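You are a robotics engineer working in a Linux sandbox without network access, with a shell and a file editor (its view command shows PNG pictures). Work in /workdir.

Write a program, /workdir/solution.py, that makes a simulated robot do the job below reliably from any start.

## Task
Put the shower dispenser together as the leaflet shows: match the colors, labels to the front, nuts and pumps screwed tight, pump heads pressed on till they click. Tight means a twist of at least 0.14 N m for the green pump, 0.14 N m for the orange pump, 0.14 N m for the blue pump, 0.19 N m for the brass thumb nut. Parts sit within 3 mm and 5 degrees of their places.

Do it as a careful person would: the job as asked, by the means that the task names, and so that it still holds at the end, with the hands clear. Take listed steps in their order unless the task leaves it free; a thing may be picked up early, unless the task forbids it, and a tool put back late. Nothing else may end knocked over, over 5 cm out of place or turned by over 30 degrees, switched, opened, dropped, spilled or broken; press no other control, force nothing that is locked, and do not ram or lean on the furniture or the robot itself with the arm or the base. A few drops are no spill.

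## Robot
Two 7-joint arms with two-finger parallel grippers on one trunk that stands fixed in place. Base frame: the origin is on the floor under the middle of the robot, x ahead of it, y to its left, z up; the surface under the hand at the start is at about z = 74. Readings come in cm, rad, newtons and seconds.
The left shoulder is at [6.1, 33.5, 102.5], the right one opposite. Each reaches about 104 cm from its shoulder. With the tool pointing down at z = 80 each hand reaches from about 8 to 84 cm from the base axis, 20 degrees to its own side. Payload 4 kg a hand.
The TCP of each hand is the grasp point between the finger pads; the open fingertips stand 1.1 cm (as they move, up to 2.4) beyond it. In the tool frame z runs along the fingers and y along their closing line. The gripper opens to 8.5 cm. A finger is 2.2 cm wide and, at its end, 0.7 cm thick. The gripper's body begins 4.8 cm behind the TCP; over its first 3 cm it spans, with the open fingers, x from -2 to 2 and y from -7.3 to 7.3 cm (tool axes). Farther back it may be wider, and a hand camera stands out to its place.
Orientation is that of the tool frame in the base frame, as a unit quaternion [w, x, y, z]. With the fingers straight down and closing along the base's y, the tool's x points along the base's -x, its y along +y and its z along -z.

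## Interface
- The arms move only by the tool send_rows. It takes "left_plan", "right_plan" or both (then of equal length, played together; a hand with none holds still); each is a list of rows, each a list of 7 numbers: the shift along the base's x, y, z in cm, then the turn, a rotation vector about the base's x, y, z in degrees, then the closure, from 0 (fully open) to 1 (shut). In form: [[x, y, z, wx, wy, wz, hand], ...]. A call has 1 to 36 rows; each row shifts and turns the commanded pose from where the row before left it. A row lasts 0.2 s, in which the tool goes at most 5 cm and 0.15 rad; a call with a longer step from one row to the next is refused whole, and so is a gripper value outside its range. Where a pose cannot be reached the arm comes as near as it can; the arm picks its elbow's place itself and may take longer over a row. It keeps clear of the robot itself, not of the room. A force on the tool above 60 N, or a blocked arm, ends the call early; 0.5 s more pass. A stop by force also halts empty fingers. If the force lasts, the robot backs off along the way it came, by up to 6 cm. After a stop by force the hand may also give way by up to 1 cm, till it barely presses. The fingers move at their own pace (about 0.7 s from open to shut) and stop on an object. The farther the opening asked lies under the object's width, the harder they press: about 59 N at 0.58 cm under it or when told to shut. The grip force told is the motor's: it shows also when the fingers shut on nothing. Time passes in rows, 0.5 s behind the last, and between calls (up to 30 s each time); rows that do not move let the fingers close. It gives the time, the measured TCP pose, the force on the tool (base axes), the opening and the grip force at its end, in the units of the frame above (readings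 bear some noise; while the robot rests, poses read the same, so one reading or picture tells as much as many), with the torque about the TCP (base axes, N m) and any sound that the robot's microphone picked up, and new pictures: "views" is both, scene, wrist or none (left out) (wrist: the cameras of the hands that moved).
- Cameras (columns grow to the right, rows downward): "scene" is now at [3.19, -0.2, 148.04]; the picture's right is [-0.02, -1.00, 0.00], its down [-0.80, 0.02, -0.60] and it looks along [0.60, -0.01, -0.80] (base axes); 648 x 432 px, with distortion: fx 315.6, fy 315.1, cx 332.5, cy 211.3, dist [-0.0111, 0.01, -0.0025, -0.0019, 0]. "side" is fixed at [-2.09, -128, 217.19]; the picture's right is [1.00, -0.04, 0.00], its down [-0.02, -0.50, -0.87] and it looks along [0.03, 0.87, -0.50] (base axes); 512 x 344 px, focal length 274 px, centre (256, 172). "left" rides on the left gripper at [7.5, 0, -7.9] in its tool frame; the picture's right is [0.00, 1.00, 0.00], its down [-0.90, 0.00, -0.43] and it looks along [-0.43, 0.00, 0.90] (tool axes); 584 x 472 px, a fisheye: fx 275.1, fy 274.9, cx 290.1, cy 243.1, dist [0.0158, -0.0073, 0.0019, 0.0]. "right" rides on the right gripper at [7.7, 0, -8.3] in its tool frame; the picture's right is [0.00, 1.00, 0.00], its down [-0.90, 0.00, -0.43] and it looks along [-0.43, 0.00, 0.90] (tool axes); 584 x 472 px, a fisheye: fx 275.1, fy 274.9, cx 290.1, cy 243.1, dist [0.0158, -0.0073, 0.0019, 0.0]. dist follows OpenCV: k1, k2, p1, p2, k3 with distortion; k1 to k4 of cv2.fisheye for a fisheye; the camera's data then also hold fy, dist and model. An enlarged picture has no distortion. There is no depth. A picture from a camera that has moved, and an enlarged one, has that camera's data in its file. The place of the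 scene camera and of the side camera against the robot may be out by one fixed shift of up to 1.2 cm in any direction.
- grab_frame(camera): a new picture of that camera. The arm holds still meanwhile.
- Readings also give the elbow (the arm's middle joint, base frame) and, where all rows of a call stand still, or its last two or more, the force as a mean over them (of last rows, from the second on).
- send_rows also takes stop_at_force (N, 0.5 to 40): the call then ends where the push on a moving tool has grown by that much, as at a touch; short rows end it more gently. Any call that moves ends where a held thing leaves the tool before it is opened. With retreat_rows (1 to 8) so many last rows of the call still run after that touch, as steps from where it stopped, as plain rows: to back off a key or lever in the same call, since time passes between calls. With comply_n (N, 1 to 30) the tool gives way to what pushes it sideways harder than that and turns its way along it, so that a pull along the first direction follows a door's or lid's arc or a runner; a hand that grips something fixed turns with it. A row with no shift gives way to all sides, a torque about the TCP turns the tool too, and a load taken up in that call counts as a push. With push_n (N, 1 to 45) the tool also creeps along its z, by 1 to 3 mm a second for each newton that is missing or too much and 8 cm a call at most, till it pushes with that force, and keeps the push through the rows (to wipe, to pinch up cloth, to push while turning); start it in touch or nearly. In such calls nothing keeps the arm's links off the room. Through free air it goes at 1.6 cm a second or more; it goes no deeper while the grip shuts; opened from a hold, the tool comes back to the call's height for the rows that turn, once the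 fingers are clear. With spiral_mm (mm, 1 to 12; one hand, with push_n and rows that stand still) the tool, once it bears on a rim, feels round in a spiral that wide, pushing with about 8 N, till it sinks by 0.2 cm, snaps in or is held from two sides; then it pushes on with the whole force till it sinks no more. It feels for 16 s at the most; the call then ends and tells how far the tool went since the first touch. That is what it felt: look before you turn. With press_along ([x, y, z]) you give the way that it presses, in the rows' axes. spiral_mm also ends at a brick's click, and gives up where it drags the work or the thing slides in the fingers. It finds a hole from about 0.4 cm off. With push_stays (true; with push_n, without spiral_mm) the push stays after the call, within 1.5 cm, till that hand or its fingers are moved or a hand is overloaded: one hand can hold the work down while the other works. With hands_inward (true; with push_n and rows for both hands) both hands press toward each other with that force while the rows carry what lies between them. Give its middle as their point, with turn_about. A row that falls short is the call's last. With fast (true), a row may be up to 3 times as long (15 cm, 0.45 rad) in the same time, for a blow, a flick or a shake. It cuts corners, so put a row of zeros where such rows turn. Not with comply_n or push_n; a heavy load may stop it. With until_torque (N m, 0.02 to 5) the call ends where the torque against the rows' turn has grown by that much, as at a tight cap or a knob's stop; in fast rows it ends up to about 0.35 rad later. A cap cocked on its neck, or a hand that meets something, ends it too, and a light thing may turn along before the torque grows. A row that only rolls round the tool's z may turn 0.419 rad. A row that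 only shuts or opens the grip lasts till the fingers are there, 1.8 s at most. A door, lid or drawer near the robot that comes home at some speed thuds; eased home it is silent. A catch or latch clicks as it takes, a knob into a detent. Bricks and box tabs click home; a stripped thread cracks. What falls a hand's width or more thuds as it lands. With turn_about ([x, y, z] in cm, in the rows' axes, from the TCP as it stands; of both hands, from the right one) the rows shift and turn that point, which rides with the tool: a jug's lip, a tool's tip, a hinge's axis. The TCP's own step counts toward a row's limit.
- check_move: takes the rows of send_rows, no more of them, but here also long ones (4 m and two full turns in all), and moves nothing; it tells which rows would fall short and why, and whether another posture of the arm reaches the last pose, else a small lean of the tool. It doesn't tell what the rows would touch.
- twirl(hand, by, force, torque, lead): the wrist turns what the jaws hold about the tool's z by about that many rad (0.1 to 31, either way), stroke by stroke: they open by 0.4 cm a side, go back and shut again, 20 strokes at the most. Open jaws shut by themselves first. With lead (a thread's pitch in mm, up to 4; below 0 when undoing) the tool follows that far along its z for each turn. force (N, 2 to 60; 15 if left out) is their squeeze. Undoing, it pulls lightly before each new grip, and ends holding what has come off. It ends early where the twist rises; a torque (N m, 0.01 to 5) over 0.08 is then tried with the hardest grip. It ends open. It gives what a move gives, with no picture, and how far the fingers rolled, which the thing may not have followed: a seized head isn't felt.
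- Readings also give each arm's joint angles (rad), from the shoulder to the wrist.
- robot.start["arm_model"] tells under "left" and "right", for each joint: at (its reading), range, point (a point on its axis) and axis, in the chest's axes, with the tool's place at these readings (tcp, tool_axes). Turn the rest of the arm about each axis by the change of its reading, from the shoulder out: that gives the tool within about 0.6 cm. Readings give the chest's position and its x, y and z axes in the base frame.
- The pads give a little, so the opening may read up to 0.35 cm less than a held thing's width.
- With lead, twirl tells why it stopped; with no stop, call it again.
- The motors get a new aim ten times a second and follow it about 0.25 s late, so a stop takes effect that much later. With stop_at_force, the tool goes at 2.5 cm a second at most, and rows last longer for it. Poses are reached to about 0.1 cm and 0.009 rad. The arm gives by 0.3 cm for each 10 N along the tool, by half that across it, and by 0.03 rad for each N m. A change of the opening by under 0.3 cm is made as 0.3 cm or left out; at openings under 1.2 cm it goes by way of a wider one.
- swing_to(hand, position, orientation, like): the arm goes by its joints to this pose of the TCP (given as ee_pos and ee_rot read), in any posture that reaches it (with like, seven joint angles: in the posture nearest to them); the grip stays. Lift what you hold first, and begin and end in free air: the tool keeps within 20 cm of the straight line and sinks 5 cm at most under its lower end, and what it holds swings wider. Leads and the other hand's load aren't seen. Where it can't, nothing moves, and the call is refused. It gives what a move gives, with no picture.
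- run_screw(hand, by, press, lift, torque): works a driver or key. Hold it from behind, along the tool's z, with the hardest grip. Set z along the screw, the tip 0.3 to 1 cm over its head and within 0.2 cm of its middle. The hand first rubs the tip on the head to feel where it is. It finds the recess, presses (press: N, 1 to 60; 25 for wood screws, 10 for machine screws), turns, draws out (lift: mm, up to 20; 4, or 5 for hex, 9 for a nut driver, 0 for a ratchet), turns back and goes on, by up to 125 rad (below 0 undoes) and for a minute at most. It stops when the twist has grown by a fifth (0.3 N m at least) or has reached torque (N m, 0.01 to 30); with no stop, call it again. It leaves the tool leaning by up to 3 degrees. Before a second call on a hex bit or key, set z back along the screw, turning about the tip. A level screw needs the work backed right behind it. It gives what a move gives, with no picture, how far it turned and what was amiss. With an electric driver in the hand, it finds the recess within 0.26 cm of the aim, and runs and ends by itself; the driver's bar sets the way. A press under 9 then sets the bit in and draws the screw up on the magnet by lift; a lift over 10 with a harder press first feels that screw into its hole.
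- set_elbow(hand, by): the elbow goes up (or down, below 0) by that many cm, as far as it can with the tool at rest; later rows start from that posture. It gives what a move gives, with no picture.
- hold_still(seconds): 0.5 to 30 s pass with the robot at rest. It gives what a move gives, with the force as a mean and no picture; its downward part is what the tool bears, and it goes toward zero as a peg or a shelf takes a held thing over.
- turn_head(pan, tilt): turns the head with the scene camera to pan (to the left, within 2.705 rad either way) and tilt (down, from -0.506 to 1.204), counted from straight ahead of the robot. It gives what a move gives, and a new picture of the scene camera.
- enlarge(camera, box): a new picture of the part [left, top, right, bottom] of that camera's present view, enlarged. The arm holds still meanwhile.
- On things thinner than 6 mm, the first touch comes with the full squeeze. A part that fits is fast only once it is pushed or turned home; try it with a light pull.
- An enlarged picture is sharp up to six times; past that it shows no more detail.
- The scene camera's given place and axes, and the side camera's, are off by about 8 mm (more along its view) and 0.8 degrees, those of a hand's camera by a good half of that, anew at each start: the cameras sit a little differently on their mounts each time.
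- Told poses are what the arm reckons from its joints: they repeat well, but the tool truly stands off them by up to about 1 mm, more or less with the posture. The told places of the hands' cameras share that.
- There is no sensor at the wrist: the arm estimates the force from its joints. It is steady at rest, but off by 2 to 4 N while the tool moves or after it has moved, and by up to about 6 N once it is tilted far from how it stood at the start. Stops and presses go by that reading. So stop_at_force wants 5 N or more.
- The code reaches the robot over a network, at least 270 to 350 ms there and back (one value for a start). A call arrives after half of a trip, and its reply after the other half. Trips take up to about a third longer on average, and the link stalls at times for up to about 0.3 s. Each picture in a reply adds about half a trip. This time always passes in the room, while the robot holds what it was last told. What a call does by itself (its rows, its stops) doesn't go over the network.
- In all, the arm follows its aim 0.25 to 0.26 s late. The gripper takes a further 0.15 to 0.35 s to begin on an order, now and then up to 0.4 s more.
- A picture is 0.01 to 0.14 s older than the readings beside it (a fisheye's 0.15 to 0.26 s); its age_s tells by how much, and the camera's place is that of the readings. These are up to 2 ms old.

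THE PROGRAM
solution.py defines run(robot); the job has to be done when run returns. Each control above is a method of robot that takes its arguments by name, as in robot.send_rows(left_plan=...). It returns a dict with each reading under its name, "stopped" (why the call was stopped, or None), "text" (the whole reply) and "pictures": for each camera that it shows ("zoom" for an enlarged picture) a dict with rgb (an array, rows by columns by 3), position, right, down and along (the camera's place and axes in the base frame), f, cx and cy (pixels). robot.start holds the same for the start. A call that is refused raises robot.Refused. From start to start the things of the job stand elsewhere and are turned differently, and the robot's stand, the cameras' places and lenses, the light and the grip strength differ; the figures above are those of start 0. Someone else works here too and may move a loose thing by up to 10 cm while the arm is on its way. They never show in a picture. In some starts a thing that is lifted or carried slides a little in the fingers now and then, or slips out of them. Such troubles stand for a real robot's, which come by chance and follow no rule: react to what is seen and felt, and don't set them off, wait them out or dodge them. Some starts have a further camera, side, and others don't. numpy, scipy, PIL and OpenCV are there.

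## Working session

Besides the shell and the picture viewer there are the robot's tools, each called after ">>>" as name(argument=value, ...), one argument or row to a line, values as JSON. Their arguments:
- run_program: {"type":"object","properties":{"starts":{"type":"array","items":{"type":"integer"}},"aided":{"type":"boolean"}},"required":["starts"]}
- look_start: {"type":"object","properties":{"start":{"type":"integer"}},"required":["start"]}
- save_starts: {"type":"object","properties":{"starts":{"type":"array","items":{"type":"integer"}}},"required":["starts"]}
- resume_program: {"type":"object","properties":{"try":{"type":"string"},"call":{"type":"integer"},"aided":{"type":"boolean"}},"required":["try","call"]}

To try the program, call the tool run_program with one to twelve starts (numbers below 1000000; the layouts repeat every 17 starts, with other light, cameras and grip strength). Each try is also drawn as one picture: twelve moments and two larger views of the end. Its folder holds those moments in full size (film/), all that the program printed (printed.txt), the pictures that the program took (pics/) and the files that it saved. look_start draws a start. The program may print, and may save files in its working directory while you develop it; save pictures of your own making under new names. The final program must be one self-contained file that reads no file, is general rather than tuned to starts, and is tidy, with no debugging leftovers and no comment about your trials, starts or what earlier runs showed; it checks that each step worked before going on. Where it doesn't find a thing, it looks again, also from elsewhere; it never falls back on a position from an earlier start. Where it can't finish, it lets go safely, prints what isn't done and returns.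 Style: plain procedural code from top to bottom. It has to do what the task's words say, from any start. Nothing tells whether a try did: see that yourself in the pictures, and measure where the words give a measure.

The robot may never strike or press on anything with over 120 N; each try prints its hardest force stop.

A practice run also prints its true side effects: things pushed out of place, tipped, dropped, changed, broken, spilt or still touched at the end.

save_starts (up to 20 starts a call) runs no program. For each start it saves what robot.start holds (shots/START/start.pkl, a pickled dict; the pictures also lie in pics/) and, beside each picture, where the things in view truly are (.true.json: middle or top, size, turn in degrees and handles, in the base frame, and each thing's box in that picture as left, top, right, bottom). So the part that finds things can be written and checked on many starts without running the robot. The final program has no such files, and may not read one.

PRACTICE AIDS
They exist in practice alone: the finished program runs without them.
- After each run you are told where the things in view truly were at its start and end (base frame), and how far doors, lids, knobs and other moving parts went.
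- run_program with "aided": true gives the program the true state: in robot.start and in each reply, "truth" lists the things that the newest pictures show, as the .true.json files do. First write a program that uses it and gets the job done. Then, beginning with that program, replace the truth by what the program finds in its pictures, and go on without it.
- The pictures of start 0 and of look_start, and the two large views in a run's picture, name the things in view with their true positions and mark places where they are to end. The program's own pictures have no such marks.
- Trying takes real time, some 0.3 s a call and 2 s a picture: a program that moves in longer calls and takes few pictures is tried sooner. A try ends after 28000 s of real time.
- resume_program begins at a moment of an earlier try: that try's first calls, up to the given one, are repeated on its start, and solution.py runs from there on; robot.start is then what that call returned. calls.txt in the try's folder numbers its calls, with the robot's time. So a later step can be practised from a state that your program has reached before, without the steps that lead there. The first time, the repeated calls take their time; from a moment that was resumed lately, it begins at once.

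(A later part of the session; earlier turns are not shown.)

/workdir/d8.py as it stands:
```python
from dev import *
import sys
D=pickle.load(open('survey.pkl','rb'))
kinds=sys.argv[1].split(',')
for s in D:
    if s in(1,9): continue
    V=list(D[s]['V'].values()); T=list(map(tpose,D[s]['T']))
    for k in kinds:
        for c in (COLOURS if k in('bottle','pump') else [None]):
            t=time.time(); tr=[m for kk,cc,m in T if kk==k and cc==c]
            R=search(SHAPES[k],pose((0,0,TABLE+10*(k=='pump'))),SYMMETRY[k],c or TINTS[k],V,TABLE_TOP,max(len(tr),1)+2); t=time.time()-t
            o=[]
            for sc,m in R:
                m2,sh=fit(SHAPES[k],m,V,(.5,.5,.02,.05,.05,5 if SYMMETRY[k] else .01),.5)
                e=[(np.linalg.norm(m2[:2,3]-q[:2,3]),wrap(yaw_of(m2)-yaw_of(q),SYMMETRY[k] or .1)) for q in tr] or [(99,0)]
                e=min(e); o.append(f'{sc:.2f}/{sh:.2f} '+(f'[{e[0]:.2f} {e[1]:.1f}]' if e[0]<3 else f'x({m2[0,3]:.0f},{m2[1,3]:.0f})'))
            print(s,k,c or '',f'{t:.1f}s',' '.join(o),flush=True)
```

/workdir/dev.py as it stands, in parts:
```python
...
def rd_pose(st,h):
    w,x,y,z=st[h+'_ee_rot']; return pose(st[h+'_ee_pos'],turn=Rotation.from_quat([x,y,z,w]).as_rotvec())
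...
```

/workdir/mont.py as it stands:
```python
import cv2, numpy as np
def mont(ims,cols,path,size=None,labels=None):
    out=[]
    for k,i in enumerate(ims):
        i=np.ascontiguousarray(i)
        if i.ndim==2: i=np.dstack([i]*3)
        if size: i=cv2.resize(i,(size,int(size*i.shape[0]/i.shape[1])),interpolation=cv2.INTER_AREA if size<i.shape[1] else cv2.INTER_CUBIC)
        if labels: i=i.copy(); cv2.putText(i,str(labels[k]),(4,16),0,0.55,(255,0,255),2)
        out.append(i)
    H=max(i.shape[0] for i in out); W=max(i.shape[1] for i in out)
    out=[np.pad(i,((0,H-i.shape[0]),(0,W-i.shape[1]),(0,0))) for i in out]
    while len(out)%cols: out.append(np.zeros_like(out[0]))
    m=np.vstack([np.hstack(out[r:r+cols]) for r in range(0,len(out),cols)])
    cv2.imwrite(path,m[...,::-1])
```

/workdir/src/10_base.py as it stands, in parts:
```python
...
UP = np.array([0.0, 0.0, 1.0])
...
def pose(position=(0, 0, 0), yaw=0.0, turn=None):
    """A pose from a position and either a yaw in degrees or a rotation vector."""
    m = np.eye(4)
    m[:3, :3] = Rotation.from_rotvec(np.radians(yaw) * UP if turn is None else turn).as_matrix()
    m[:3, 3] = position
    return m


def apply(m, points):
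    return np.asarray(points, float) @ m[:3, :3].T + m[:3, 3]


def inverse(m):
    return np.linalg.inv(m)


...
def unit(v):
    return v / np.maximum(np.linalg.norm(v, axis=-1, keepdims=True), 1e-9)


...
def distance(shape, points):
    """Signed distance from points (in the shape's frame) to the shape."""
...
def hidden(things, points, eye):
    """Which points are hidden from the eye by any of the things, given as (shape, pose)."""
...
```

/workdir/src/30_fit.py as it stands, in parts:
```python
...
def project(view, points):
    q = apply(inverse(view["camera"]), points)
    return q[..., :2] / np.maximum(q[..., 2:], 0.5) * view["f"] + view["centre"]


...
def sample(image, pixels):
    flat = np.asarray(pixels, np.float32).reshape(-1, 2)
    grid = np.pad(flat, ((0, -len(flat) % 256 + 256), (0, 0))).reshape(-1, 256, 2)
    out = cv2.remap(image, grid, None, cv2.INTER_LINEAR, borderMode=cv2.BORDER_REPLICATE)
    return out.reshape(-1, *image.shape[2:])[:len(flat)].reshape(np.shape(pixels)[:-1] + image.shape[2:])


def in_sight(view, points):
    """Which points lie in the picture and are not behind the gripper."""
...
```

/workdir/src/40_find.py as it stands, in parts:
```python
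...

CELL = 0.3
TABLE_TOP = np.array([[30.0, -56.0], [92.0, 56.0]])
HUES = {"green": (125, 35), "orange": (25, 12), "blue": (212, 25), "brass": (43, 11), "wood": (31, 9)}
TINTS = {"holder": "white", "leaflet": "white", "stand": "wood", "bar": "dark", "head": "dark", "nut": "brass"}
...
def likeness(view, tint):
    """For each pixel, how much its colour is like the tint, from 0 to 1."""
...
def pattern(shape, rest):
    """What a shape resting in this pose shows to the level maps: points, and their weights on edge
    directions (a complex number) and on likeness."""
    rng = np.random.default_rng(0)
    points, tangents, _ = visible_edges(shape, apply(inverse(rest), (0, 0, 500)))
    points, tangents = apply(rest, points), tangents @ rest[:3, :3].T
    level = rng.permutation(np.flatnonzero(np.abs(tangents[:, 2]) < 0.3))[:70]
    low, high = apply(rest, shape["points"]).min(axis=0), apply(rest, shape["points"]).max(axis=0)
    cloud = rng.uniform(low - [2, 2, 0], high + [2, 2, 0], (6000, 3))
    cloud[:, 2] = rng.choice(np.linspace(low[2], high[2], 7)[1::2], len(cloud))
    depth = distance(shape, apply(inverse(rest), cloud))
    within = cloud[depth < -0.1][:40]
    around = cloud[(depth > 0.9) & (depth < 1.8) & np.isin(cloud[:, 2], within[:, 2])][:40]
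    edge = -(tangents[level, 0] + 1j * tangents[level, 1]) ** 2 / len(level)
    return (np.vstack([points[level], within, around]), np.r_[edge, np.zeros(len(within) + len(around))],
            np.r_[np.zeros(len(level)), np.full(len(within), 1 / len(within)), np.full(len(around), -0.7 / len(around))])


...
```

```bash
cd /workdir; python3 - <<'E'
import re
s=open('src/40_find.py').read()
old=s[s.index("    low, high = apply(rest, shape[\"points\"])"):s.index("    edge = -(tangents")]
new='''    low, high = apply(rest, shape["points"]).min(axis=0), apply(rest, shape["points"]).max(axis=0)
    cloud = rng.uniform(low - [2, 2, 0], high + [2, 2, 0], (8000, 3))
    bulk = cloud[distance(shape, apply(inverse(rest), cloud)) < 0, 2]
    cloud[:, 2] = rng.choice(np.quantile(bulk, (0.2, 0.5, 0.8), method="nearest"), len(cloud))
    within = cloud[distance(shape, apply(inverse(rest), cloud)) < -0.1][:40]
    apart = np.min([distance(shape, apply(inverse(rest), cloud * [1, 1, 0] + z * UP))
                    for z in np.linspace(low[2], high[2], 12)], axis=0)
    around = cloud[(apart > 0.9) & (apart < 1.8)][:40]
'''
open('src/40_find.py','w').write(s.replace(old,new))
E
sed -i 's/if s in(1,9): continue/pass/' d8.py; (python3 d8.py pump,leaflet,stand > o1.txt &  python3 d8.py holder,bar,nut,head,bottle > o2.txt; wait); sort -k2,2 -s o1.txt; sort -k2,2 -s o2.txt | cut -c1-150
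```

```text
0 leaflet  1.9s 0.75/0.36 x(64,3) 0.74/0.33 x(64,-2) 0.73/0.38 x(69,-1)
1 leaflet  2.1s 0.80/0.54 x(62,-4) 0.75/0.41 x(62,0) 0.72/0.43 x(62,5)
2 leaflet  2.0s 0.73/0.41 x(76,6) 0.64/0.32 x(71,8) 0.63/0.55 x(61,1)
3 leaflet  2.1s 0.71/0.35 x(73,-6) 0.67/0.29 x(61,-10) 0.67/0.42 x(73,-9)
4 leaflet  1.9s 0.67/0.44 x(73,-2) 0.67/0.39 x(75,2) 0.66/0.43 x(62,2)
5 leaflet  2.2s 0.71/0.45 x(60,2) 0.69/0.37 x(77,6) 0.68/0.42 x(75,2)
6 leaflet  2.2s 0.67/0.57 x(60,2) 0.65/0.30 x(76,6) 0.63/0.44 x(72,-2)
7 leaflet  2.2s 0.85/0.66 x(58,5) 0.73/0.34 x(62,9) 0.72/0.27 [2.57 160.5]
8 leaflet  2.1s 0.74/0.33 x(65,7) 0.71/0.42 x(60,4) 0.69/0.37 x(75,7)
9 leaflet  2.0s 0.81/0.59 x(61,-3) 0.76/0.46 x(61,0) 0.65/0.49 x(54,-13)
10 leaflet  2.2s 0.70/0.42 x(73,-4) 0.69/0.41 x(68,2) 0.66/0.39 x(68,-8)
11 leaflet  2.1s 0.70/0.41 [0.86 170.0] 0.68/0.46 x(68,13) 0.67/0.22 x(77,8)
0 pump green 0.6s 1.09/0.45 x(48,-1) 0.91/0.85 [0.19 -0.0] 0.40/0.74 x(68,-32)
0 pump orange 0.5s 0.92/0.41 x(58,28) 0.75/0.32 x(35,14) 0.71/0.69 [0.13 0.0]
0 pump blue 0.5s 1.06/0.74 [0.09 -0.0] 0.97/0.37 x(68,30) 0.52/0.37 x(66,33)
1 pump green 0.6s 1.08/0.50 x(64,15) 1.04/0.79 [0.06 -0.0] 0.53/0.32 x(43,-25)
1 pump orange 0.6s 1.01/0.41 x(56,12) 0.76/0.34 x(35,-20) 0.73/0.36 x(57,-24)
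1 pump blue 0.6s 1.08/0.79 [0.02 0.0] 1.06/0.41 x(65,33) 0.90/0.26 x(60,31)
2 pump green 0.6s 1.12/0.48 x(55,16) 0.93/0.76 [0.11 -0.0] 0.45/0.47 x(63,12)
2 pump orange 0.6s 1.08/0.47 x(63,12) 0.74/0.72 [0.04 0.0] 0.73/0.41 x(35,14)
2 pump blue 0.6s 1.06/0.50 x(68,31) 1.03/0.68 [0.10 0.0] 0.53/0.35 x(61,30)
3 pump green 0.6s 1.00/0.40 x(64,15) 0.92/0.76 [0.13 -0.0] 0.45/0.44 x(66,-1)
3 pump orange 0.6s 1.02/0.44 x(66,-1) 0.78/0.28 x(36,-28) 0.72/0.75 [0.09 -0.0]
3 pump blue 0.6s 1.05/0.77 [0.09 0.0] 0.90/0.52 x(75,30) 0.45/0.44 x(66,-1)
4 pump green 0.6s 0.96/0.71 [0.11 -0.0] 0.94/0.40 x(58,28) 0.47/0.23 x(52,27)
4 pump orange 0.6s 1.07/0.42 x(56,20) 0.74/0.39 x(33,11) 0.70/0.74 [0.07 0.0]
4 pump blue 0.6s 0.99/0.65 [0.15 0.0] 0.92/0.52 x(69,32) 0.48/0.33 x(62,31)
5 pump green 0.6s 1.00/0.56 x(63,28) 0.90/0.90 [0.09 -0.0] 0.52/0.46 x(55,37)
5 pump orange 0.6s 1.10/0.50 x(57,15) 0.74/0.38 x(35,14) 0.71/0.75 [0.02 0.0]
5 pump blue 0.6s 1.05/0.53 x(55,37) 0.93/0.85 [0.07 0.0] 0.58/0.32 x(51,34)
6 pump green 0.6s 0.94/0.65 [0.10 -0.0] 0.90/0.52 x(60,32) 0.55/0.24 x(55,30)
6 pump orange 0.6s 1.10/0.36 x(57,18) 0.73/0.70 [0.03 -0.0] 0.69/0.40 x(35,14)
6 pump blue 0.6s 1.03/0.47 x(70,36) 1.02/0.69 [0.02 -0.0] 0.47/0.36 x(57,18)
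7 pump green 0.7s 1.01/0.72 [0.07 -0.0] 0.89/0.49 x(74,33) 0.47/0.45 x(67,31)
7 pump orange 0.6s 1.05/0.35 x(43,2) 0.74/0.74 [0.01 0.0] 0.73/0.35 x(35,13)
7 pump blue 0.7s 1.10/0.73 [0.06 -0.0] 1.07/0.41 x(66,33) 0.53/0.10 x(58,31)
8 pump green 0.6s 0.96/0.83 [0.02 0.0] 0.94/0.38 x(64,29) 0.49/0.48 x(46,-5)
8 pump orange 0.6s 1.11/0.48 x(46,-5) 0.79/0.74 [0.04 -0.0] 0.71/0.36 x(33,11)
8 pump blue 0.6s 1.08/0.78 [0.01 -0.0] 0.89/0.26 x(80,33) 0.64/0.22 x(75,33)
9 pump green 0.6s 1.04/0.92 [0.17 0.0] 1.02/0.52 x(58,26) 0.76/0.35 x(55,25)
9 pump orange 0.6s 0.89/0.31 x(55,9) 0.80/0.34 x(53,13) 0.79/0.33 x(51,2)
9 pump blue 0.6s 1.08/0.91 [0.18 0.0] 0.95/0.27 x(59,0) 0.85/0.34 x(59,10)
10 pump green 0.6s 1.05/0.82 [0.05 0.0] 0.89/0.58 x(38,27) 0.43/0.25 x(41,20)
10 pump orange 0.6s 0.99/0.39 x(42,4) 0.73/0.35 x(35,13) 0.71/0.79 [0.08 -0.0]
10 pump blue 0.6s 1.06/0.81 [0.07 -0.0] 0.93/0.50 x(70,30) 0.49/0.18 x(37,2)
11 pump green 0.7s 1.11/0.39 x(55,22) 1.00/0.80 [0.10 0.0] 0.46/0.50 x(68,39)
11 pump orange 0.6s 1.04/0.50 x(68,39) 0.70/0.39 x(33,12) 0.67/0.75 [0.04 -0.0]
11 pump blue 0.6s 1.10/0.81 [0.01 -0.0] 0.96/0.55 x(55,35) 0.55/0.30 x(31,9)
0 stand  1.1s 1.04/0.76 [0.20 0.6] 0.99/0.45 x(68,-29) 0.62/0.21 x(32,14)
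1 stand  1.2s 1.04/0.55 [0.30 -0.2] 0.76/0.42 x(32,-24) 0.72/0.34 x(32,-29)
2 stand  1.1s 0.97/0.71 [0.24 0.4] 0.59/0.37 x(33,8) 0.58/0.39 x(35,13)
3 stand  1.1s 1.03/0.67 [0.16 0.1] 0.58/0.35 x(32,6) 0.55/0.29 x(32,11)
4 stand  1.2s 1.05/0.61 [0.16 0.7] 0.59/0.28 x(32,8) 0.54/0.20 x(35,13)
5 stand  1.1s 1.07/0.77 [0.18 0.3] 0.62/0.50 x(32,8) 0.60/0.50 x(78,-27)
6 stand  1.3s 1.08/0.62 [0.16 1.5] 0.56/0.29 x(32,8) 0.55/0.25 x(33,19)
7 stand  1.2s 1.05/0.49 [1.81 -0.3] 0.60/0.33 x(42,-4) 0.60/0.38 x(32,8)
8 stand  1.3s 1.01/0.53 [0.37 -0.2] 0.53/0.22 x(34,8) 0.52/0.37 x(32,-12)
9 stand  1.2s 1.01/0.69 [0.16 0.5] 0.77/0.38 x(32,-24) 0.72/0.27 x(57,7)
10 stand  1.3s 1.14/0.68 [0.18 0.2] 0.60/0.31 x(44,-2) 0.58/0.34 x(46,24)
11 stand  1.2s 1.14/0.63 [0.16 -0.3] 0.62/0.34 x(74,41) 0.59/0.38 x(68,38)
0 bar  1.0s 1.63/0.77 [0.12 0.5] 1.10/0.53 x(47,22) 0.96/0.51 x(42,33)
1 bar  1.0s 1.46/0.78 [0.03 0.4] 1.00/0.63 x(45,29) 0.93/0.46 x(42,17)
2 bar  1.0s 1.61/0.93 [0.08 -0.3] 1.12/0.71 x(45,30) 1.03/0.67 x(42,18)
3 bar  1.0s 1.59/0.96 [0.06 -0.3] 1.10/0.70 x(45,3) 1.05/0.71 x(44,-9)
4 bar  1.1s 1.58/0.62 [0.15 0.0] 1.06/0.45 x(48,21) 0.96/0.49 x(46,33)
5 bar  1.1s 1.63/0.97 [0.04 -0.2] 1.10/0.71 x(44,18) 1.10/0.77 x(41,30)
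6 bar  1.1s 1.53/0.77 [0.16 0.3] 1.03/0.56 x(45,35) 1.01/0.60 x(41,24)
7 bar  1.1s 1.53/0.90 [0.11 0.1] 1.10/0.62 x(47,25) 0.96/0.67 x(55,35)
8 bar  1.0s 1.58/0.98 [0.06 0.1] 1.15/0.67 x(49,18) 1.08/0.65 x(49,30)
9 bar  1.0s 1.55/0.94 [0.09 0.4] 1.04/0.73 x(43,30) 1.00/0.58 x(45,18)
10 bar  1.1s 1.53/0.85 [0.14 0.4] 1.02/0.72 x(47,35) 1.01/0.66 x(47,23)
11 bar  1.0s 1.58/0.93 [0.12 0.1] 1.08/0.71 x(44,35) 1.06/0.69 x(41,24)
0 bottle green 0.6s 1.29/0.72 [0.01 1.5] 0.65/0.76 x(58,28) 0.59/0.76 x(68,30)
0 bottle orange 0.6s 1.34/0.76 [0.03 2.3] 0.89/0.54 x(68,-27) 0.69/0.49 x(67,-37)
0 bottle blue 0.6s 1.29/0.76 [0.08 0.4] 0.64/0.71 x(48,-1) 0.63/0.76 x(58,28)
1 bottle green 0.6s 0.90/0.79 [0.09 1.5] 0.61/0.78 x(56,12) 0.55/0.77 x(65,33)
1 bottle orange 0.6s 1.28/0.78 [0.06 1.1] 0.96/0.36 x(62,-34) 0.79/0.42 x(63,-25)
1 bottle blue 0.6s 1.26/0.79 [0.06 1.2] 0.61/0.78 x(56,12) 0.46/0.29 x(51,-6)
2 bottle green 0.6s 1.28/0.78 [0.09 -0.5] 0.65/0.76 x(62,12) 0.62/0.73 x(67,30)
2 bottle orange 0.6s 1.38/0.76 [0.07 1.1] 0.88/0.62 x(67,-27) 0.75/0.48 x(68,-30)
2 bottle blue 0.6s 1.31/0.72 [0.14 4.5] 0.68/0.76 x(62,12) 0.62/0.78 x(55,16)
3 bottle green 0.7s 1.25/0.74 [0.10 0.7] 0.65/0.80 x(65,-1) 0.55/0.79 x(75,30)
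3 bottle orange 0.7s 1.28/0.80 [0.10 1.1] 0.89/0.64 x(65,-28) 0.79/0.47 x(66,-31)
3 bottle blue 0.6s 1.19/0.79 [0.10 -1.4] 0.65/0.80 x(65,-1) 0.57/0.74 x(64,15)
4 bottle green 0.6s 1.13/0.62 [0.16 -3.1] 0.64/0.68 x(56,20) 0.55/0.69 x(69,32)
4 bottle orange 0.6s 1.31/0.67 [0.10 -2.5] 0.84/0.57 x(64,-26) 0.67/0.45 x(68,-32)
4 bottle blue 0.7s 1.25/0.57 [0.07 7.2] 0.65/0.68 x(56,20) 0.48/0.63 x(58,28)
5 bottle green 0.7s 1.28/0.70 [0.07 -1.7] 0.63/0.87 x(55,37) 0.61/0.82 x(57,15)
5 bottle orange 0.7s 1.28/0.82 [0.07 -2.6] 0.82/0.49 x(73,-26) 0.75/0.47 x(71,-35)
5 bottle blue 0.6s 1.27/0.87 [0.02 1.6] 0.61/0.82 x(57,15) 0.61/0.70 x(63,28)
6 bottle green 0.6s 1.15/0.76 [0.07 0.6] 0.64/0.73 x(57,18) 0.61/0.73 x(70,36)
6 bottle orange 0.6s 1.31/0.76 [0.10 -2.0] 0.82/0.50 x(65,-26) 0.70/0.28 x(35,12)
6 bottle blue 0.6s 1.19/0.73 [0.05 1.8] 0.64/0.73 x(57,18) 0.50/0.75 x(60,32)
7 bottle green 0.6s 1.12/0.57 [0.08 3.0] 0.62/0.82 x(42,2) 0.58/0.76 x(66,33)
7 bottle orange 0.6s 1.29/0.82 [0.12 1.1] 0.86/0.60 x(64,-22) 0.69/0.25 x(34,11)
7 bottle blue 0.6s 1.33/0.76 [0.06 1.9] 0.62/0.82 x(42,2) 0.54/0.57 x(74,33)
8 bottle green 0.7s 1.20/0.66 [0.13 3.1] 0.67/0.78 x(46,-5) 0.53/0.82 x(80,33)
8 bottle orange 0.6s 1.37/0.78 [0.05 -1.4] 0.85/0.61 x(64,-26) 0.74/0.55 x(64,-29)
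8 bottle blue 0.6s 1.18/0.85 [0.18 -0.2] 0.67/0.78 x(46,-5) 0.54/0.66 x(63,29)
9 bottle green 0.6s 1.33/0.66 [0.02 1.5] 0.63/0.73 x(55,9) 0.55/0.74 x(64,7)
9 bottle orange 0.6s 1.24/0.73 [0.09 2.8] 0.80/0.50 x(68,-39) 0.76/0.68 x(71,-30)
9 bottle blue 0.6s 1.12/0.74 [0.06 -2.2] 0.60/0.66 x(58,26) 0.59/0.73 x(55,9)
10 bottle green 0.6s 1.07/0.65 [0.08 -0.8] 0.65/0.79 x(42,4) 0.59/0.70 x(70,29)
10 bottle orange 0.6s 1.36/0.79 [0.11 -0.2] 0.75/0.59 x(64,-16) 0.69/0.31 x(35,11)
10 bottle blue 0.6s 1.05/0.72 [0.09 -1.7] 0.66/0.65 x(39,27) 0.65/0.79 x(42,4)
11 bottle green 0.6s 1.28/0.64 [0.13 0.7] 0.64/0.83 x(68,39) 0.60/0.72 x(56,35)
11 bottle orange 0.6s 1.37/0.83 [0.09 -1.3] 0.91/0.63 x(63,-19) 0.63/0.25 x(34,11)
11 bottle blue 0.6s 1.13/0.72 [0.06 -0.9] 0.64/0.83 x(68,39) 0.57/0.64 x(55,22)
0 head  0.7s 1.39/0.98 [0.13 -1.1] 1.35/0.98 [0.07 -0.9] 1.30/0.92 [0.11 0.7] 0.88/0.35 x(41,39) 0.87/0.21 x(47,24)
1 head  0.8s 1.51/0.85 [0.11 -0.9] 1.38/0.84 [0.10 -0.9] 1.37/0.90 [0.15 0.8] 0.96/0.31 x(45,25) 0.93/0.41 x(47,34)
2 head  0.8s 1.39/0.97 [0.06 -1.5] 1.37/1.00 [0.04 -1.4] 1.33/0.98 [0.05 -0.3] 0.91/0.50 x(48,35) 0.90/0.38 x(46,27)
3 head  0.8s 1.37/0.85 [0.05 -1.0] 1.26/0.83 [0.05 1.2] 1.13/0.80 [0.09 -1.0] 0.90/0.42 x(47,9) 0.89/0.43 x(46,-5)
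4 head  0.8s 1.37/0.86 [0.07 -0.5] 1.34/0.90 [0.03 -1.6] 1.29/0.80 [0.11 -1.2] 0.93/0.60 x(89,-5) 0.87/0.20 x(48,23)
5 head  0.9s 1.36/0.94 [0.12 0.2] 1.36/0.96 [0.07 -0.6] 1.27/0.88 [0.08 0.6] 0.90/0.43 x(41,36) 0.90/0.32 x(44,21)
6 head  0.8s 1.37/0.96 [0.07 -0.8] 1.36/0.91 [0.09 -0.6] 1.26/0.93 [0.05 -1.3] 0.92/0.49 x(87,-3) 0.87/0.32 x(43,26)
7 head  0.8s 1.37/0.97 [0.05 -1.5] 1.34/0.97 [0.06 -0.5] 1.15/0.85 [0.09 2.3] 0.91/0.34 x(45,19) 0.91/0.41 x(84,-2)
8 head  0.9s 1.38/0.98 [0.06 -1.0] 1.33/0.98 [0.04 -0.8] 1.33/0.97 [0.04 0.5] 0.90/0.33 x(50,12) 0.90/0.27 x(50,22)
9 head  0.8s 1.46/0.80 [0.15 0.8] 1.35/0.86 [0.07 -0.2] 1.35/0.92 [0.13 -1.2] 0.94/0.38 x(43,36) 0.93/0.40 x(43,26)
10 head  0.8s 1.36/0.92 [0.06 0.6] 1.32/0.86 [0.06 0.4] 1.25/0.86 [0.06 0.6] 0.85/0.39 x(46,41) 0.84/0.41 x(48,18)
11 head  0.8s 1.44/0.97 [0.12 -0.4] 1.42/0.98 [0.11 -1.2] 1.42/0.98 [0.04 -1.1] 0.90/0.42 x(45,41) 0.90/0.38 x(45,33)
0 holder  1.3s 1.36/0.82 [0.05 0.1] 0.97/0.54 x(58,9) 0.77/0.39 x(74,10)
1 holder  1.5s 1.29/0.80 [0.09 0.3] 0.78/0.41 x(74,5) 0.77/0.56 x(63,1)
2 holder  1.5s 1.28/0.89 [0.01 -0.2] 0.77/0.65 x(60,-7) 0.74/0.50 x(73,13)
3 holder  1.5s 1.32/0.88 [0.03 -0.0] 0.66/0.47 x(56,-15) 0.64/0.36 x(75,-14)
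4 holder  1.6s 1.34/0.68 [0.06 -0.4] 0.82/0.41 x(75,9) 0.67/0.38 x(83,-16)
5 holder  1.6s 1.37/0.89 [0.07 0.3] 0.77/0.46 x(73,11) 0.64/0.42 x(81,20)
6 holder  1.5s 1.29/0.83 [0.09 0.6] 0.78/0.42 x(71,11) 0.64/0.37 x(79,20)
7 holder  1.5s 1.40/0.77 [0.16 0.4] 0.94/0.51 x(56,7) 0.77/0.40 x(70,13)
8 holder  1.4s 1.26/0.88 [0.03 0.6] 0.91/0.59 x(61,4) 0.74/0.43 x(71,13)
9 holder  1.5s 1.27/0.78 [0.13 0.5] 0.93/0.61 x(46,-5) 0.85/0.61 x(55,-8)
10 holder  1.5s 1.31/0.89 [0.04 0.1] 0.70/0.42 x(74,6) 0.69/0.38 x(84,-22)
11 holder  1.4s 1.31/0.91 [0.16 0.4] 0.74/0.59 x(60,0) 0.72/0.44 x(72,22)
0 nut  0.4s 1.51/0.76 [0.06 0.0] 1.32/0.90 [0.10 -0.0] 0.76/0.68 x(68,-24) 0.67/0.38 x(73,21)
1 nut  0.4s 1.72/0.68 [0.10 0.0] 1.66/0.84 [0.13 0.0] 0.74/0.32 x(43,-7) 0.69/0.58 x(63,-23)
2 nut  0.4s 1.44/0.83 [0.03 0.0] 1.41/0.90 [0.05 0.0] 0.78/0.71 x(66,-26) 0.70/0.69 x(55,-17)
3 nut  0.4s 1.55/0.83 [0.08 -0.0] 1.35/0.78 [0.03 -0.0] 0.68/0.55 x(67,-14) 0.63/0.28 x(73,-25)
4 nut  0.5s 1.51/0.78 [0.07 -0.0] 1.27/0.87 [0.07 0.0] 0.72/0.60 x(63,-25) 0.69/0.39 x(43,-12)
5 nut  0.5s 1.31/0.96 [0.04 0.0] 1.25/0.87 [0.11 0.0] 0.73/0.68 x(73,-24) 0.71/0.42 x(44,-11)
6 nut  0.4s 1.48/0.86 [0.07 -0.0] 1.25/0.90 [0.04 0.0] 0.79/0.56 x(63,-25) 0.65/0.40 x(70,21)
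7 nut  0.4s 1.54/0.82 [0.13 -0.0] 1.31/0.92 [0.08 -0.0] 0.76/0.57 x(62,-21) 0.58/0.74 x(50,-26)
8 nut  0.5s 1.40/0.86 [0.09 0.0] 1.26/0.96 [0.06 0.0] 0.75/0.40 x(70,24) 0.74/0.71 x(63,-25)
9 nut  0.4s 1.65/0.60 [0.13 0.0] 1.42/0.75 [0.10 0.0] 0.76/0.35 x(39,-4) 0.66/0.56 x(72,-23)
10 nut  0.4s 1.51/0.79 [0.21 -0.0] 1.45/0.80 [0.03 0.0] 0.79/0.52 x(63,-15) 0.62/0.57 x(47,29)
11 nut  0.4s 1.42/0.84 [0.11 0.0] 1.31/0.92 [0.04 -0.0] 0.66/0.54 x(62,-17) 0.63/0.31 x(57,-1)
```

```bash
cd /workdir; python3 - <<'E'
s=open('src/40_find.py').read()
s=s.replace('np.flatnonzero(np.abs(tangents[:, 2]) < 0.3))[:70]','np.flatnonzero((np.abs(tangents[:, 2]) < 0.3) & (points[:, 2] < SKYLINE)))[:70]')
s=s.replace('''    cloud[:, 2] = rng.choice(np.quantile(bulk, (0.2''','''    cloud[:, 2] = rng.choice(np.quantile(bulk[bulk < SKYLINE], (0.2''')
s=s.replace('CELL = 0.3\n','CELL = 0.3\nSKYLINE = TABLE + 15\n')
open('src/40_find.py','w').write(s)
E
python3 d8.py leaflet; python3 - <<'E'
from dev import *
D=pickle.load(open('survey.pkl','rb'))
ims=[]
for s in (9,1,7):
    v=D[s]['V']['r1']; ims+=[v['rgb'],(likeness(v,'orange')*255).astype(np.uint8),(likeness(v,'white')*255).astype(np.uint8)]
mont(ims,3,'pics/A.png',size=450)
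E
```

```text
0 leaflet  1.5s 1.38/0.90 [0.04 -0.3] 1.18/0.57 x(61,2) 1.17/0.73 x(80,7)
1 leaflet  1.3s 1.30/0.53 x(62,-3) 1.08/0.72 x(66,48) 1.04/0.61 x(81,-13)
2 leaflet  1.4s 1.32/0.80 [0.10 0.5] 1.19/0.65 x(80,-1) 1.04/0.69 x(80,11)
3 leaflet  1.5s 1.31/0.70 [0.75 0.3] 1.13/0.60 x(81,-11) 1.06/0.60 x(68,48)
4 leaflet  1.5s 1.34/0.89 x(81,1) 1.19/0.70 x(81,-5) 1.14/0.45 x(62,0)
5 leaflet  1.5s 1.40/0.70 [0.21 0.5] 1.23/0.62 x(80,-3) 1.17/0.59 x(79,8)
6 leaflet  1.5s 1.43/0.90 [0.06 -0.1] 1.29/0.72 x(80,-2) 1.19/0.71 x(79,9)
7 leaflet  1.6s 1.43/0.90 [0.11 0.6] 1.25/0.71 x(77,-1) 1.17/0.55 x(58,4)
8 leaflet  1.6s 1.43/0.59 [0.86 -0.0] 1.19/0.56 x(79,11) 1.17/0.49 x(60,4)
9 leaflet  1.6s 1.27/0.61 x(61,-3) 1.15/0.57 x(61,-13) 1.13/0.49 x(61,1)
10 leaflet  1.6s 1.25/0.62 [0.85 -0.2] 1.06/0.51 x(81,2) 1.02/0.37 x(59,-5)
11 leaflet  1.7s 1.34/0.92 [0.18 -0.1] 1.20/0.65 x(78,7) 1.07/0.41 x(59,13)
```

View /workdir/pics/A.png

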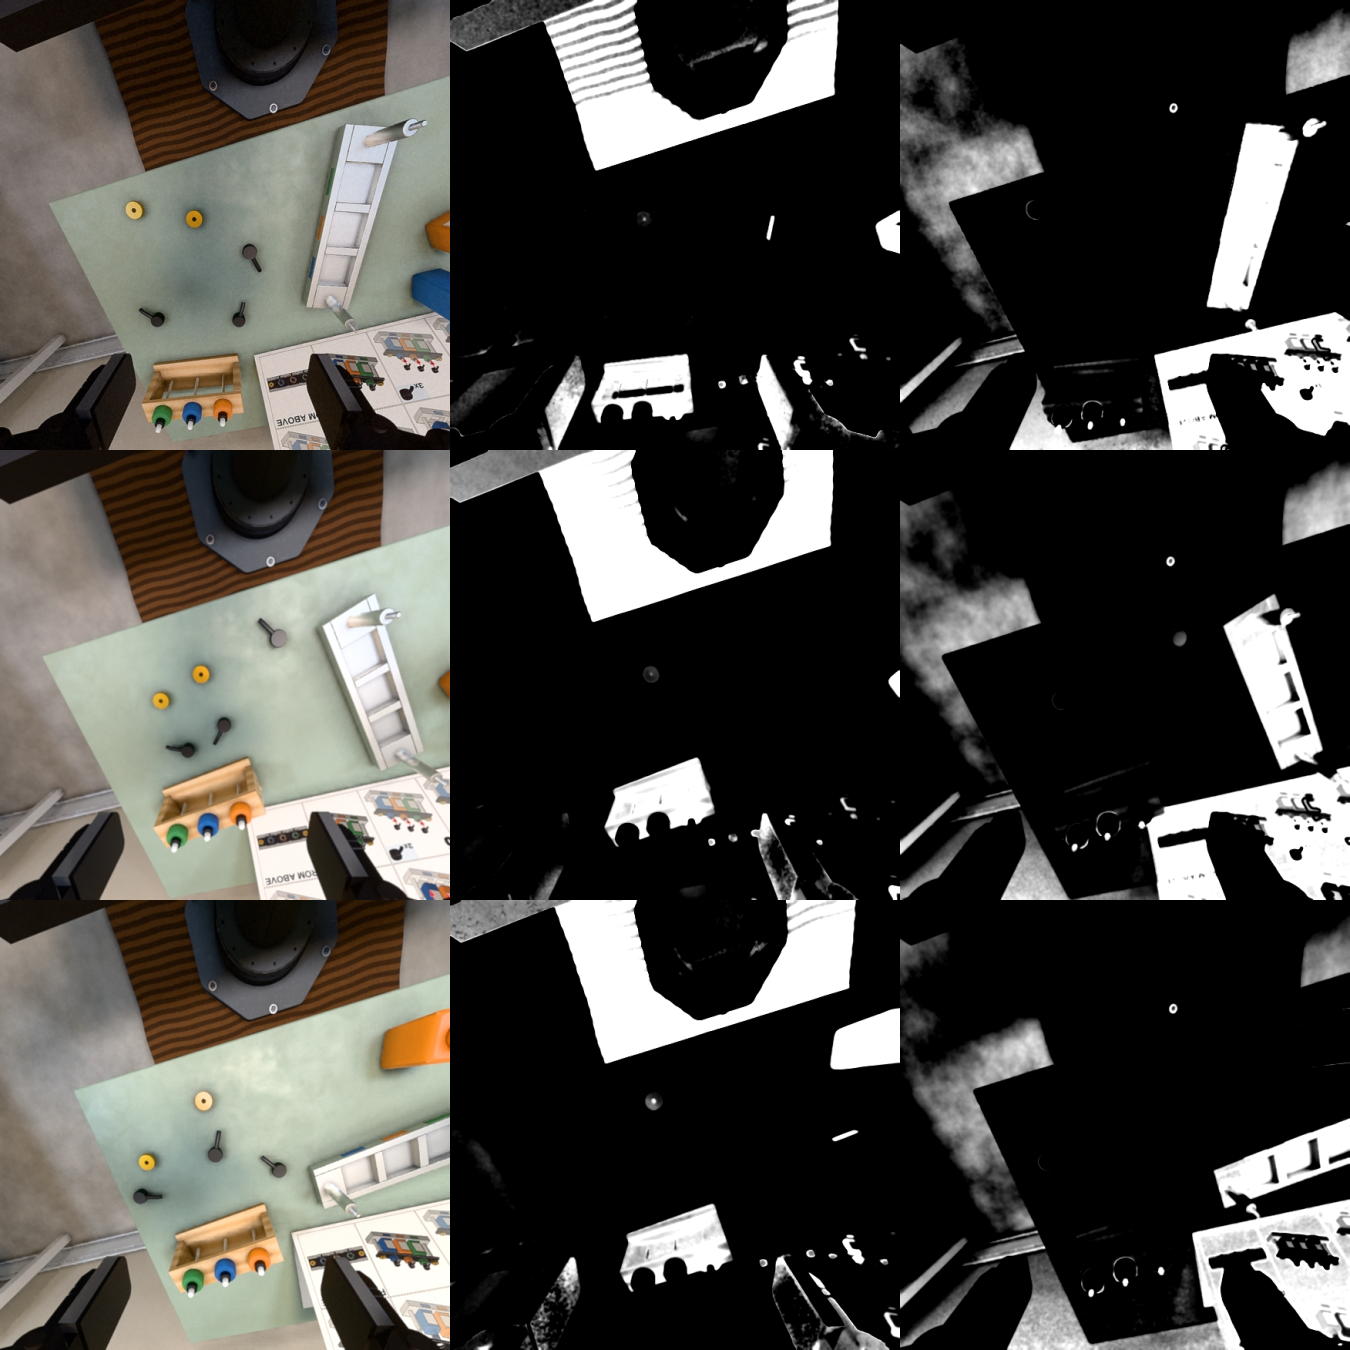

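```bash
cd /workdir; python3 - <<'E'
from dev import *
D=pickle.load(open('survey.pkl','rb'))
ims=[];lab=[]
def face(v,m,y,xs,zs,k=20):
    X,Z=np.meshgrid(np.arange(xs[0],xs[1],1/k),np.arange(zs[1],zs[0],-1/k))
    return sample(v['rgb'],project(v,apply(m,np.dstack([X,np.full(X.shape,y),Z]))))
B=[];H=[]
for s in D:
    for k,c,m in map(tpose,D[s]['T']):
        for n,v in D[s]['V'].items():
            e=apply(inverse(m),v['camera'][:3,3])
            if k=='bottle':
                g=-unit(e-[0,-2.4,5])[1]
                if g>0.1 and in_sight(v,apply(m,[[0,-2.4,5]]))[0]: B.append((g,face(v,m,-2.4,(-3,3),(0,10),15)))
            if k=='holder':
                g=-unit(e-[0,-3.57,1.4])[1]
                if g>0.1 and in_sight(v,apply(m,[[0,-3.57,1.4]]))[0]: H.append((g,face(v,m,-3.57,(-11,11),(-0.5,3.5),20)))
B.sort(key=lambda b:-b[0]);H.sort(key=lambda b:-b[0])
B=B[::max(len(B)//28,1)][:28]; H=H[:18]
mont([b[1] for b in B],14,'pics/A.png',labels=[round(b[0],2) for b in B]); a=cv2.imread('pics/A.png')
mont([b[1] for b in H],3,'pics/A.png',labels=[round(b[0],2) for b in H]); b=cv2.imread('pics/A.png')
ims=[]
for s,h in ((1,'left'),(1,'right'),(14,'right'),(13,'left')):
    st=pickle.load(open(f'shots/{s}/start.pkl','rb')); p=st['pictures']['scene']; T=rd_pose(st,h)
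    cam=np.eye(4); cam[:3,:3]=np.array([p['right'],p['down'],p['along']]).T; cam[:3,3]=p['position']
    v=dict(camera=cam,f=p['f'],centre=np.array([p['cx'],p['cy']]))
    c=project(v,apply(T,[3,0,-10])); o=c-75; z=330/150
    im=cv2.warpAffine(p['rgb'],np.array([[z,0,-o[0]*z],[0,z,-o[1]*z]]),(330,330),flags=cv2.INTER_CUBIC)
    for lo,hi in (((6.2,-1.5,-9.8),(9.2,1.5,-6.8)),((0,-5,-19),(8,5,-15))):
        C=np.array([[x,y,zz] for x in (lo[0],hi[0]) for y in (lo[1],hi[1]) for zz in (lo[2],hi[2])]); P=np.int32((project(v,apply(T,C))-o)*z)
        for i in range(8):
            for j in (1,2,4):
                if i&j==0: cv2.line(im,tuple(P[i]),tuple(P[i+j]),(255,0,0),1)
    ims.append(im[...,::-1])
c=np.hstack(ims)
W=max(x.shape[1] for x in (a,b,c))
cv2.imwrite('pics/A.png',np.vstack([np.pad(x,((0,0),(0,W-x.shape[1]),(0,0))) for x in (a,b,c)]))
E
```

```text
(no output)
```

View /workdir/pics/A.png

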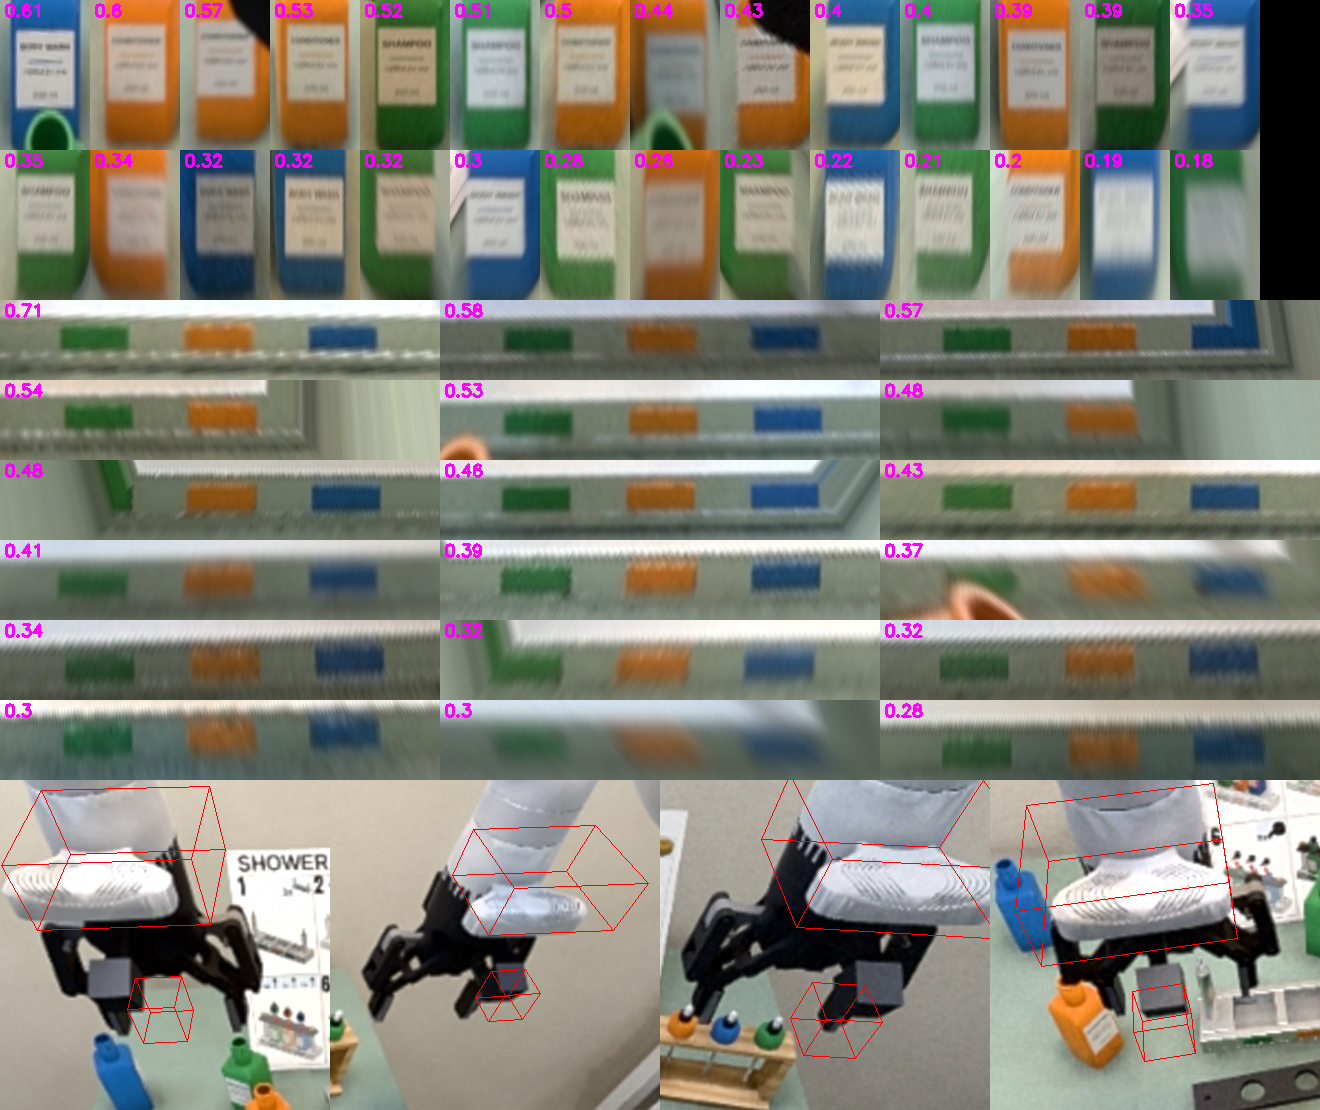

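```bash
cd /workdir; cat > d9.py <<'E'
from dev import *
D=pickle.load(open('survey.pkl','rb'))
def grid(xs,y,zs): return np.array([[x,y,z] for x in np.linspace(*xs,5) for z in np.linspace(*zs,5)])
R={True:[],False:[]};Hs={True:[],False:[]}
for s in D:
    T=list(map(tpose,D[s]['T'])); V=list(D[s]['V'].values())
    for i,(k,c,m0) in enumerate(T):
        oth=[(SHAPES[a],b) for j,(a,_,b) in enumerate(T) if j!=i]
        if k not in('bottle','holder'): continue
        m0,_=fit(SHAPES[k],m0,V,(.5,.5,.02,.05,.05,5),.5)
        for q in range(0,360,90 if k=='bottle' else 180):
            m=m0@pose(yaw=q)
            for v in V:
                eye=v['camera'][:3,3]
                def col(P):
                    P=apply(m,P); ok=in_sight(v,P)&~hidden(oth,P,eye)
                    return np.median(sample(v['smooth'],project(v,P[ok])),0) if ok.mean()>0.7 else None
                if k=='bottle':
                    g=-unit(apply(inverse(m),eye)-[0,-2.4,5.5])[1]
                    a,b=col(grid((-1.2,1.2),-2.4,(4,7))),col(grid((-1.2,1.2),-2.4,(8.9,9.4)))
                    if g>0.17 and a is not None and b is not None:
                        ax={'green':[-1,2,-1],'orange':[1,0,-1],'blue':[-1,0,1]}[c]; ax=unit(np.array(ax,float))
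                        R[q==0].append((1-a.min()/a.max(),(a.min()+8)/(b.min()+8),np.log(a+8)@ax,np.log(a+8)@ax/(np.log(b+8)@ax),COLOURS.index(c)))
                else:
                    g=-unit(apply(inverse(m),eye)-[0,-3.57,1.6])[1]
                    C=[col(grid((x-1.2,x+1.2),-3.57,(1.4,1.8))) for x in POCKETS]; w=col(np.vstack([grid((x-.6,x+.6),-3.57,(1.4,1.8)) for x in(-3.1,3.1)]))
                    if g>0.25 and w is not None and all(x is not None for x in C):
                        M=(np.log(np.array(C)+8)-np.log(w+8))@unit(np.array([[-1,2,-1],[1,0,-1],[-1,0,1.]])).T
                        Hs[q==0].append(np.r_[M.ravel(),g])
np.set_printoptions(precision=2,suppress=True,linewidth=200)
for t in R:
    A=np.array(R[t])
    for c in range(3): B=A[A[:,4]==c]; print(t,c,len(B),B[:,:4].min(0),B[:,:4].max(0))
for t in Hs: A=np.array(Hs[t]); print(t,len(A),A.min(0),A.max(0))
E
python3 d9.py
```

```text
True 0 10 [0.05 2.3  0.   0.01] [0.32 3.12 0.04 0.08]
True 1 8 [ 0.06  4.02 -0.04 -0.03] [0.17 6.82 0.13 0.09]
True 2 8 [ 0.01  4.02 -0.17 -0.19] [0.23 6.34 0.01 0.01]
False 0 33 [0.42 0.51 0.2  0.46] [0.72 1.21 0.77 1.23]
False 1 40 [0.69 0.61 0.77 0.8 ] [0.95 1.31 1.67 1.28]
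False 2 19 [0.71 0.79 0.78 0.83] [0.88 1.25 1.25 1.11]
True 15 [ 0.12 -0.24 -0.03 -0.05  0.33 -1.14 -0.06 -1.    0.24  0.28] [ 0.52  0.03  0.24  0.21  1.14 -0.33  0.11 -0.24  1.    0.71]
False 5 [-0.01 -0.02 -0.02 -0.01 -0.   -0.   -0.01 -0.02 -0.    0.25] [0.   0.02 0.02 0.   0.   0.   0.   0.   0.02 0.61]
```

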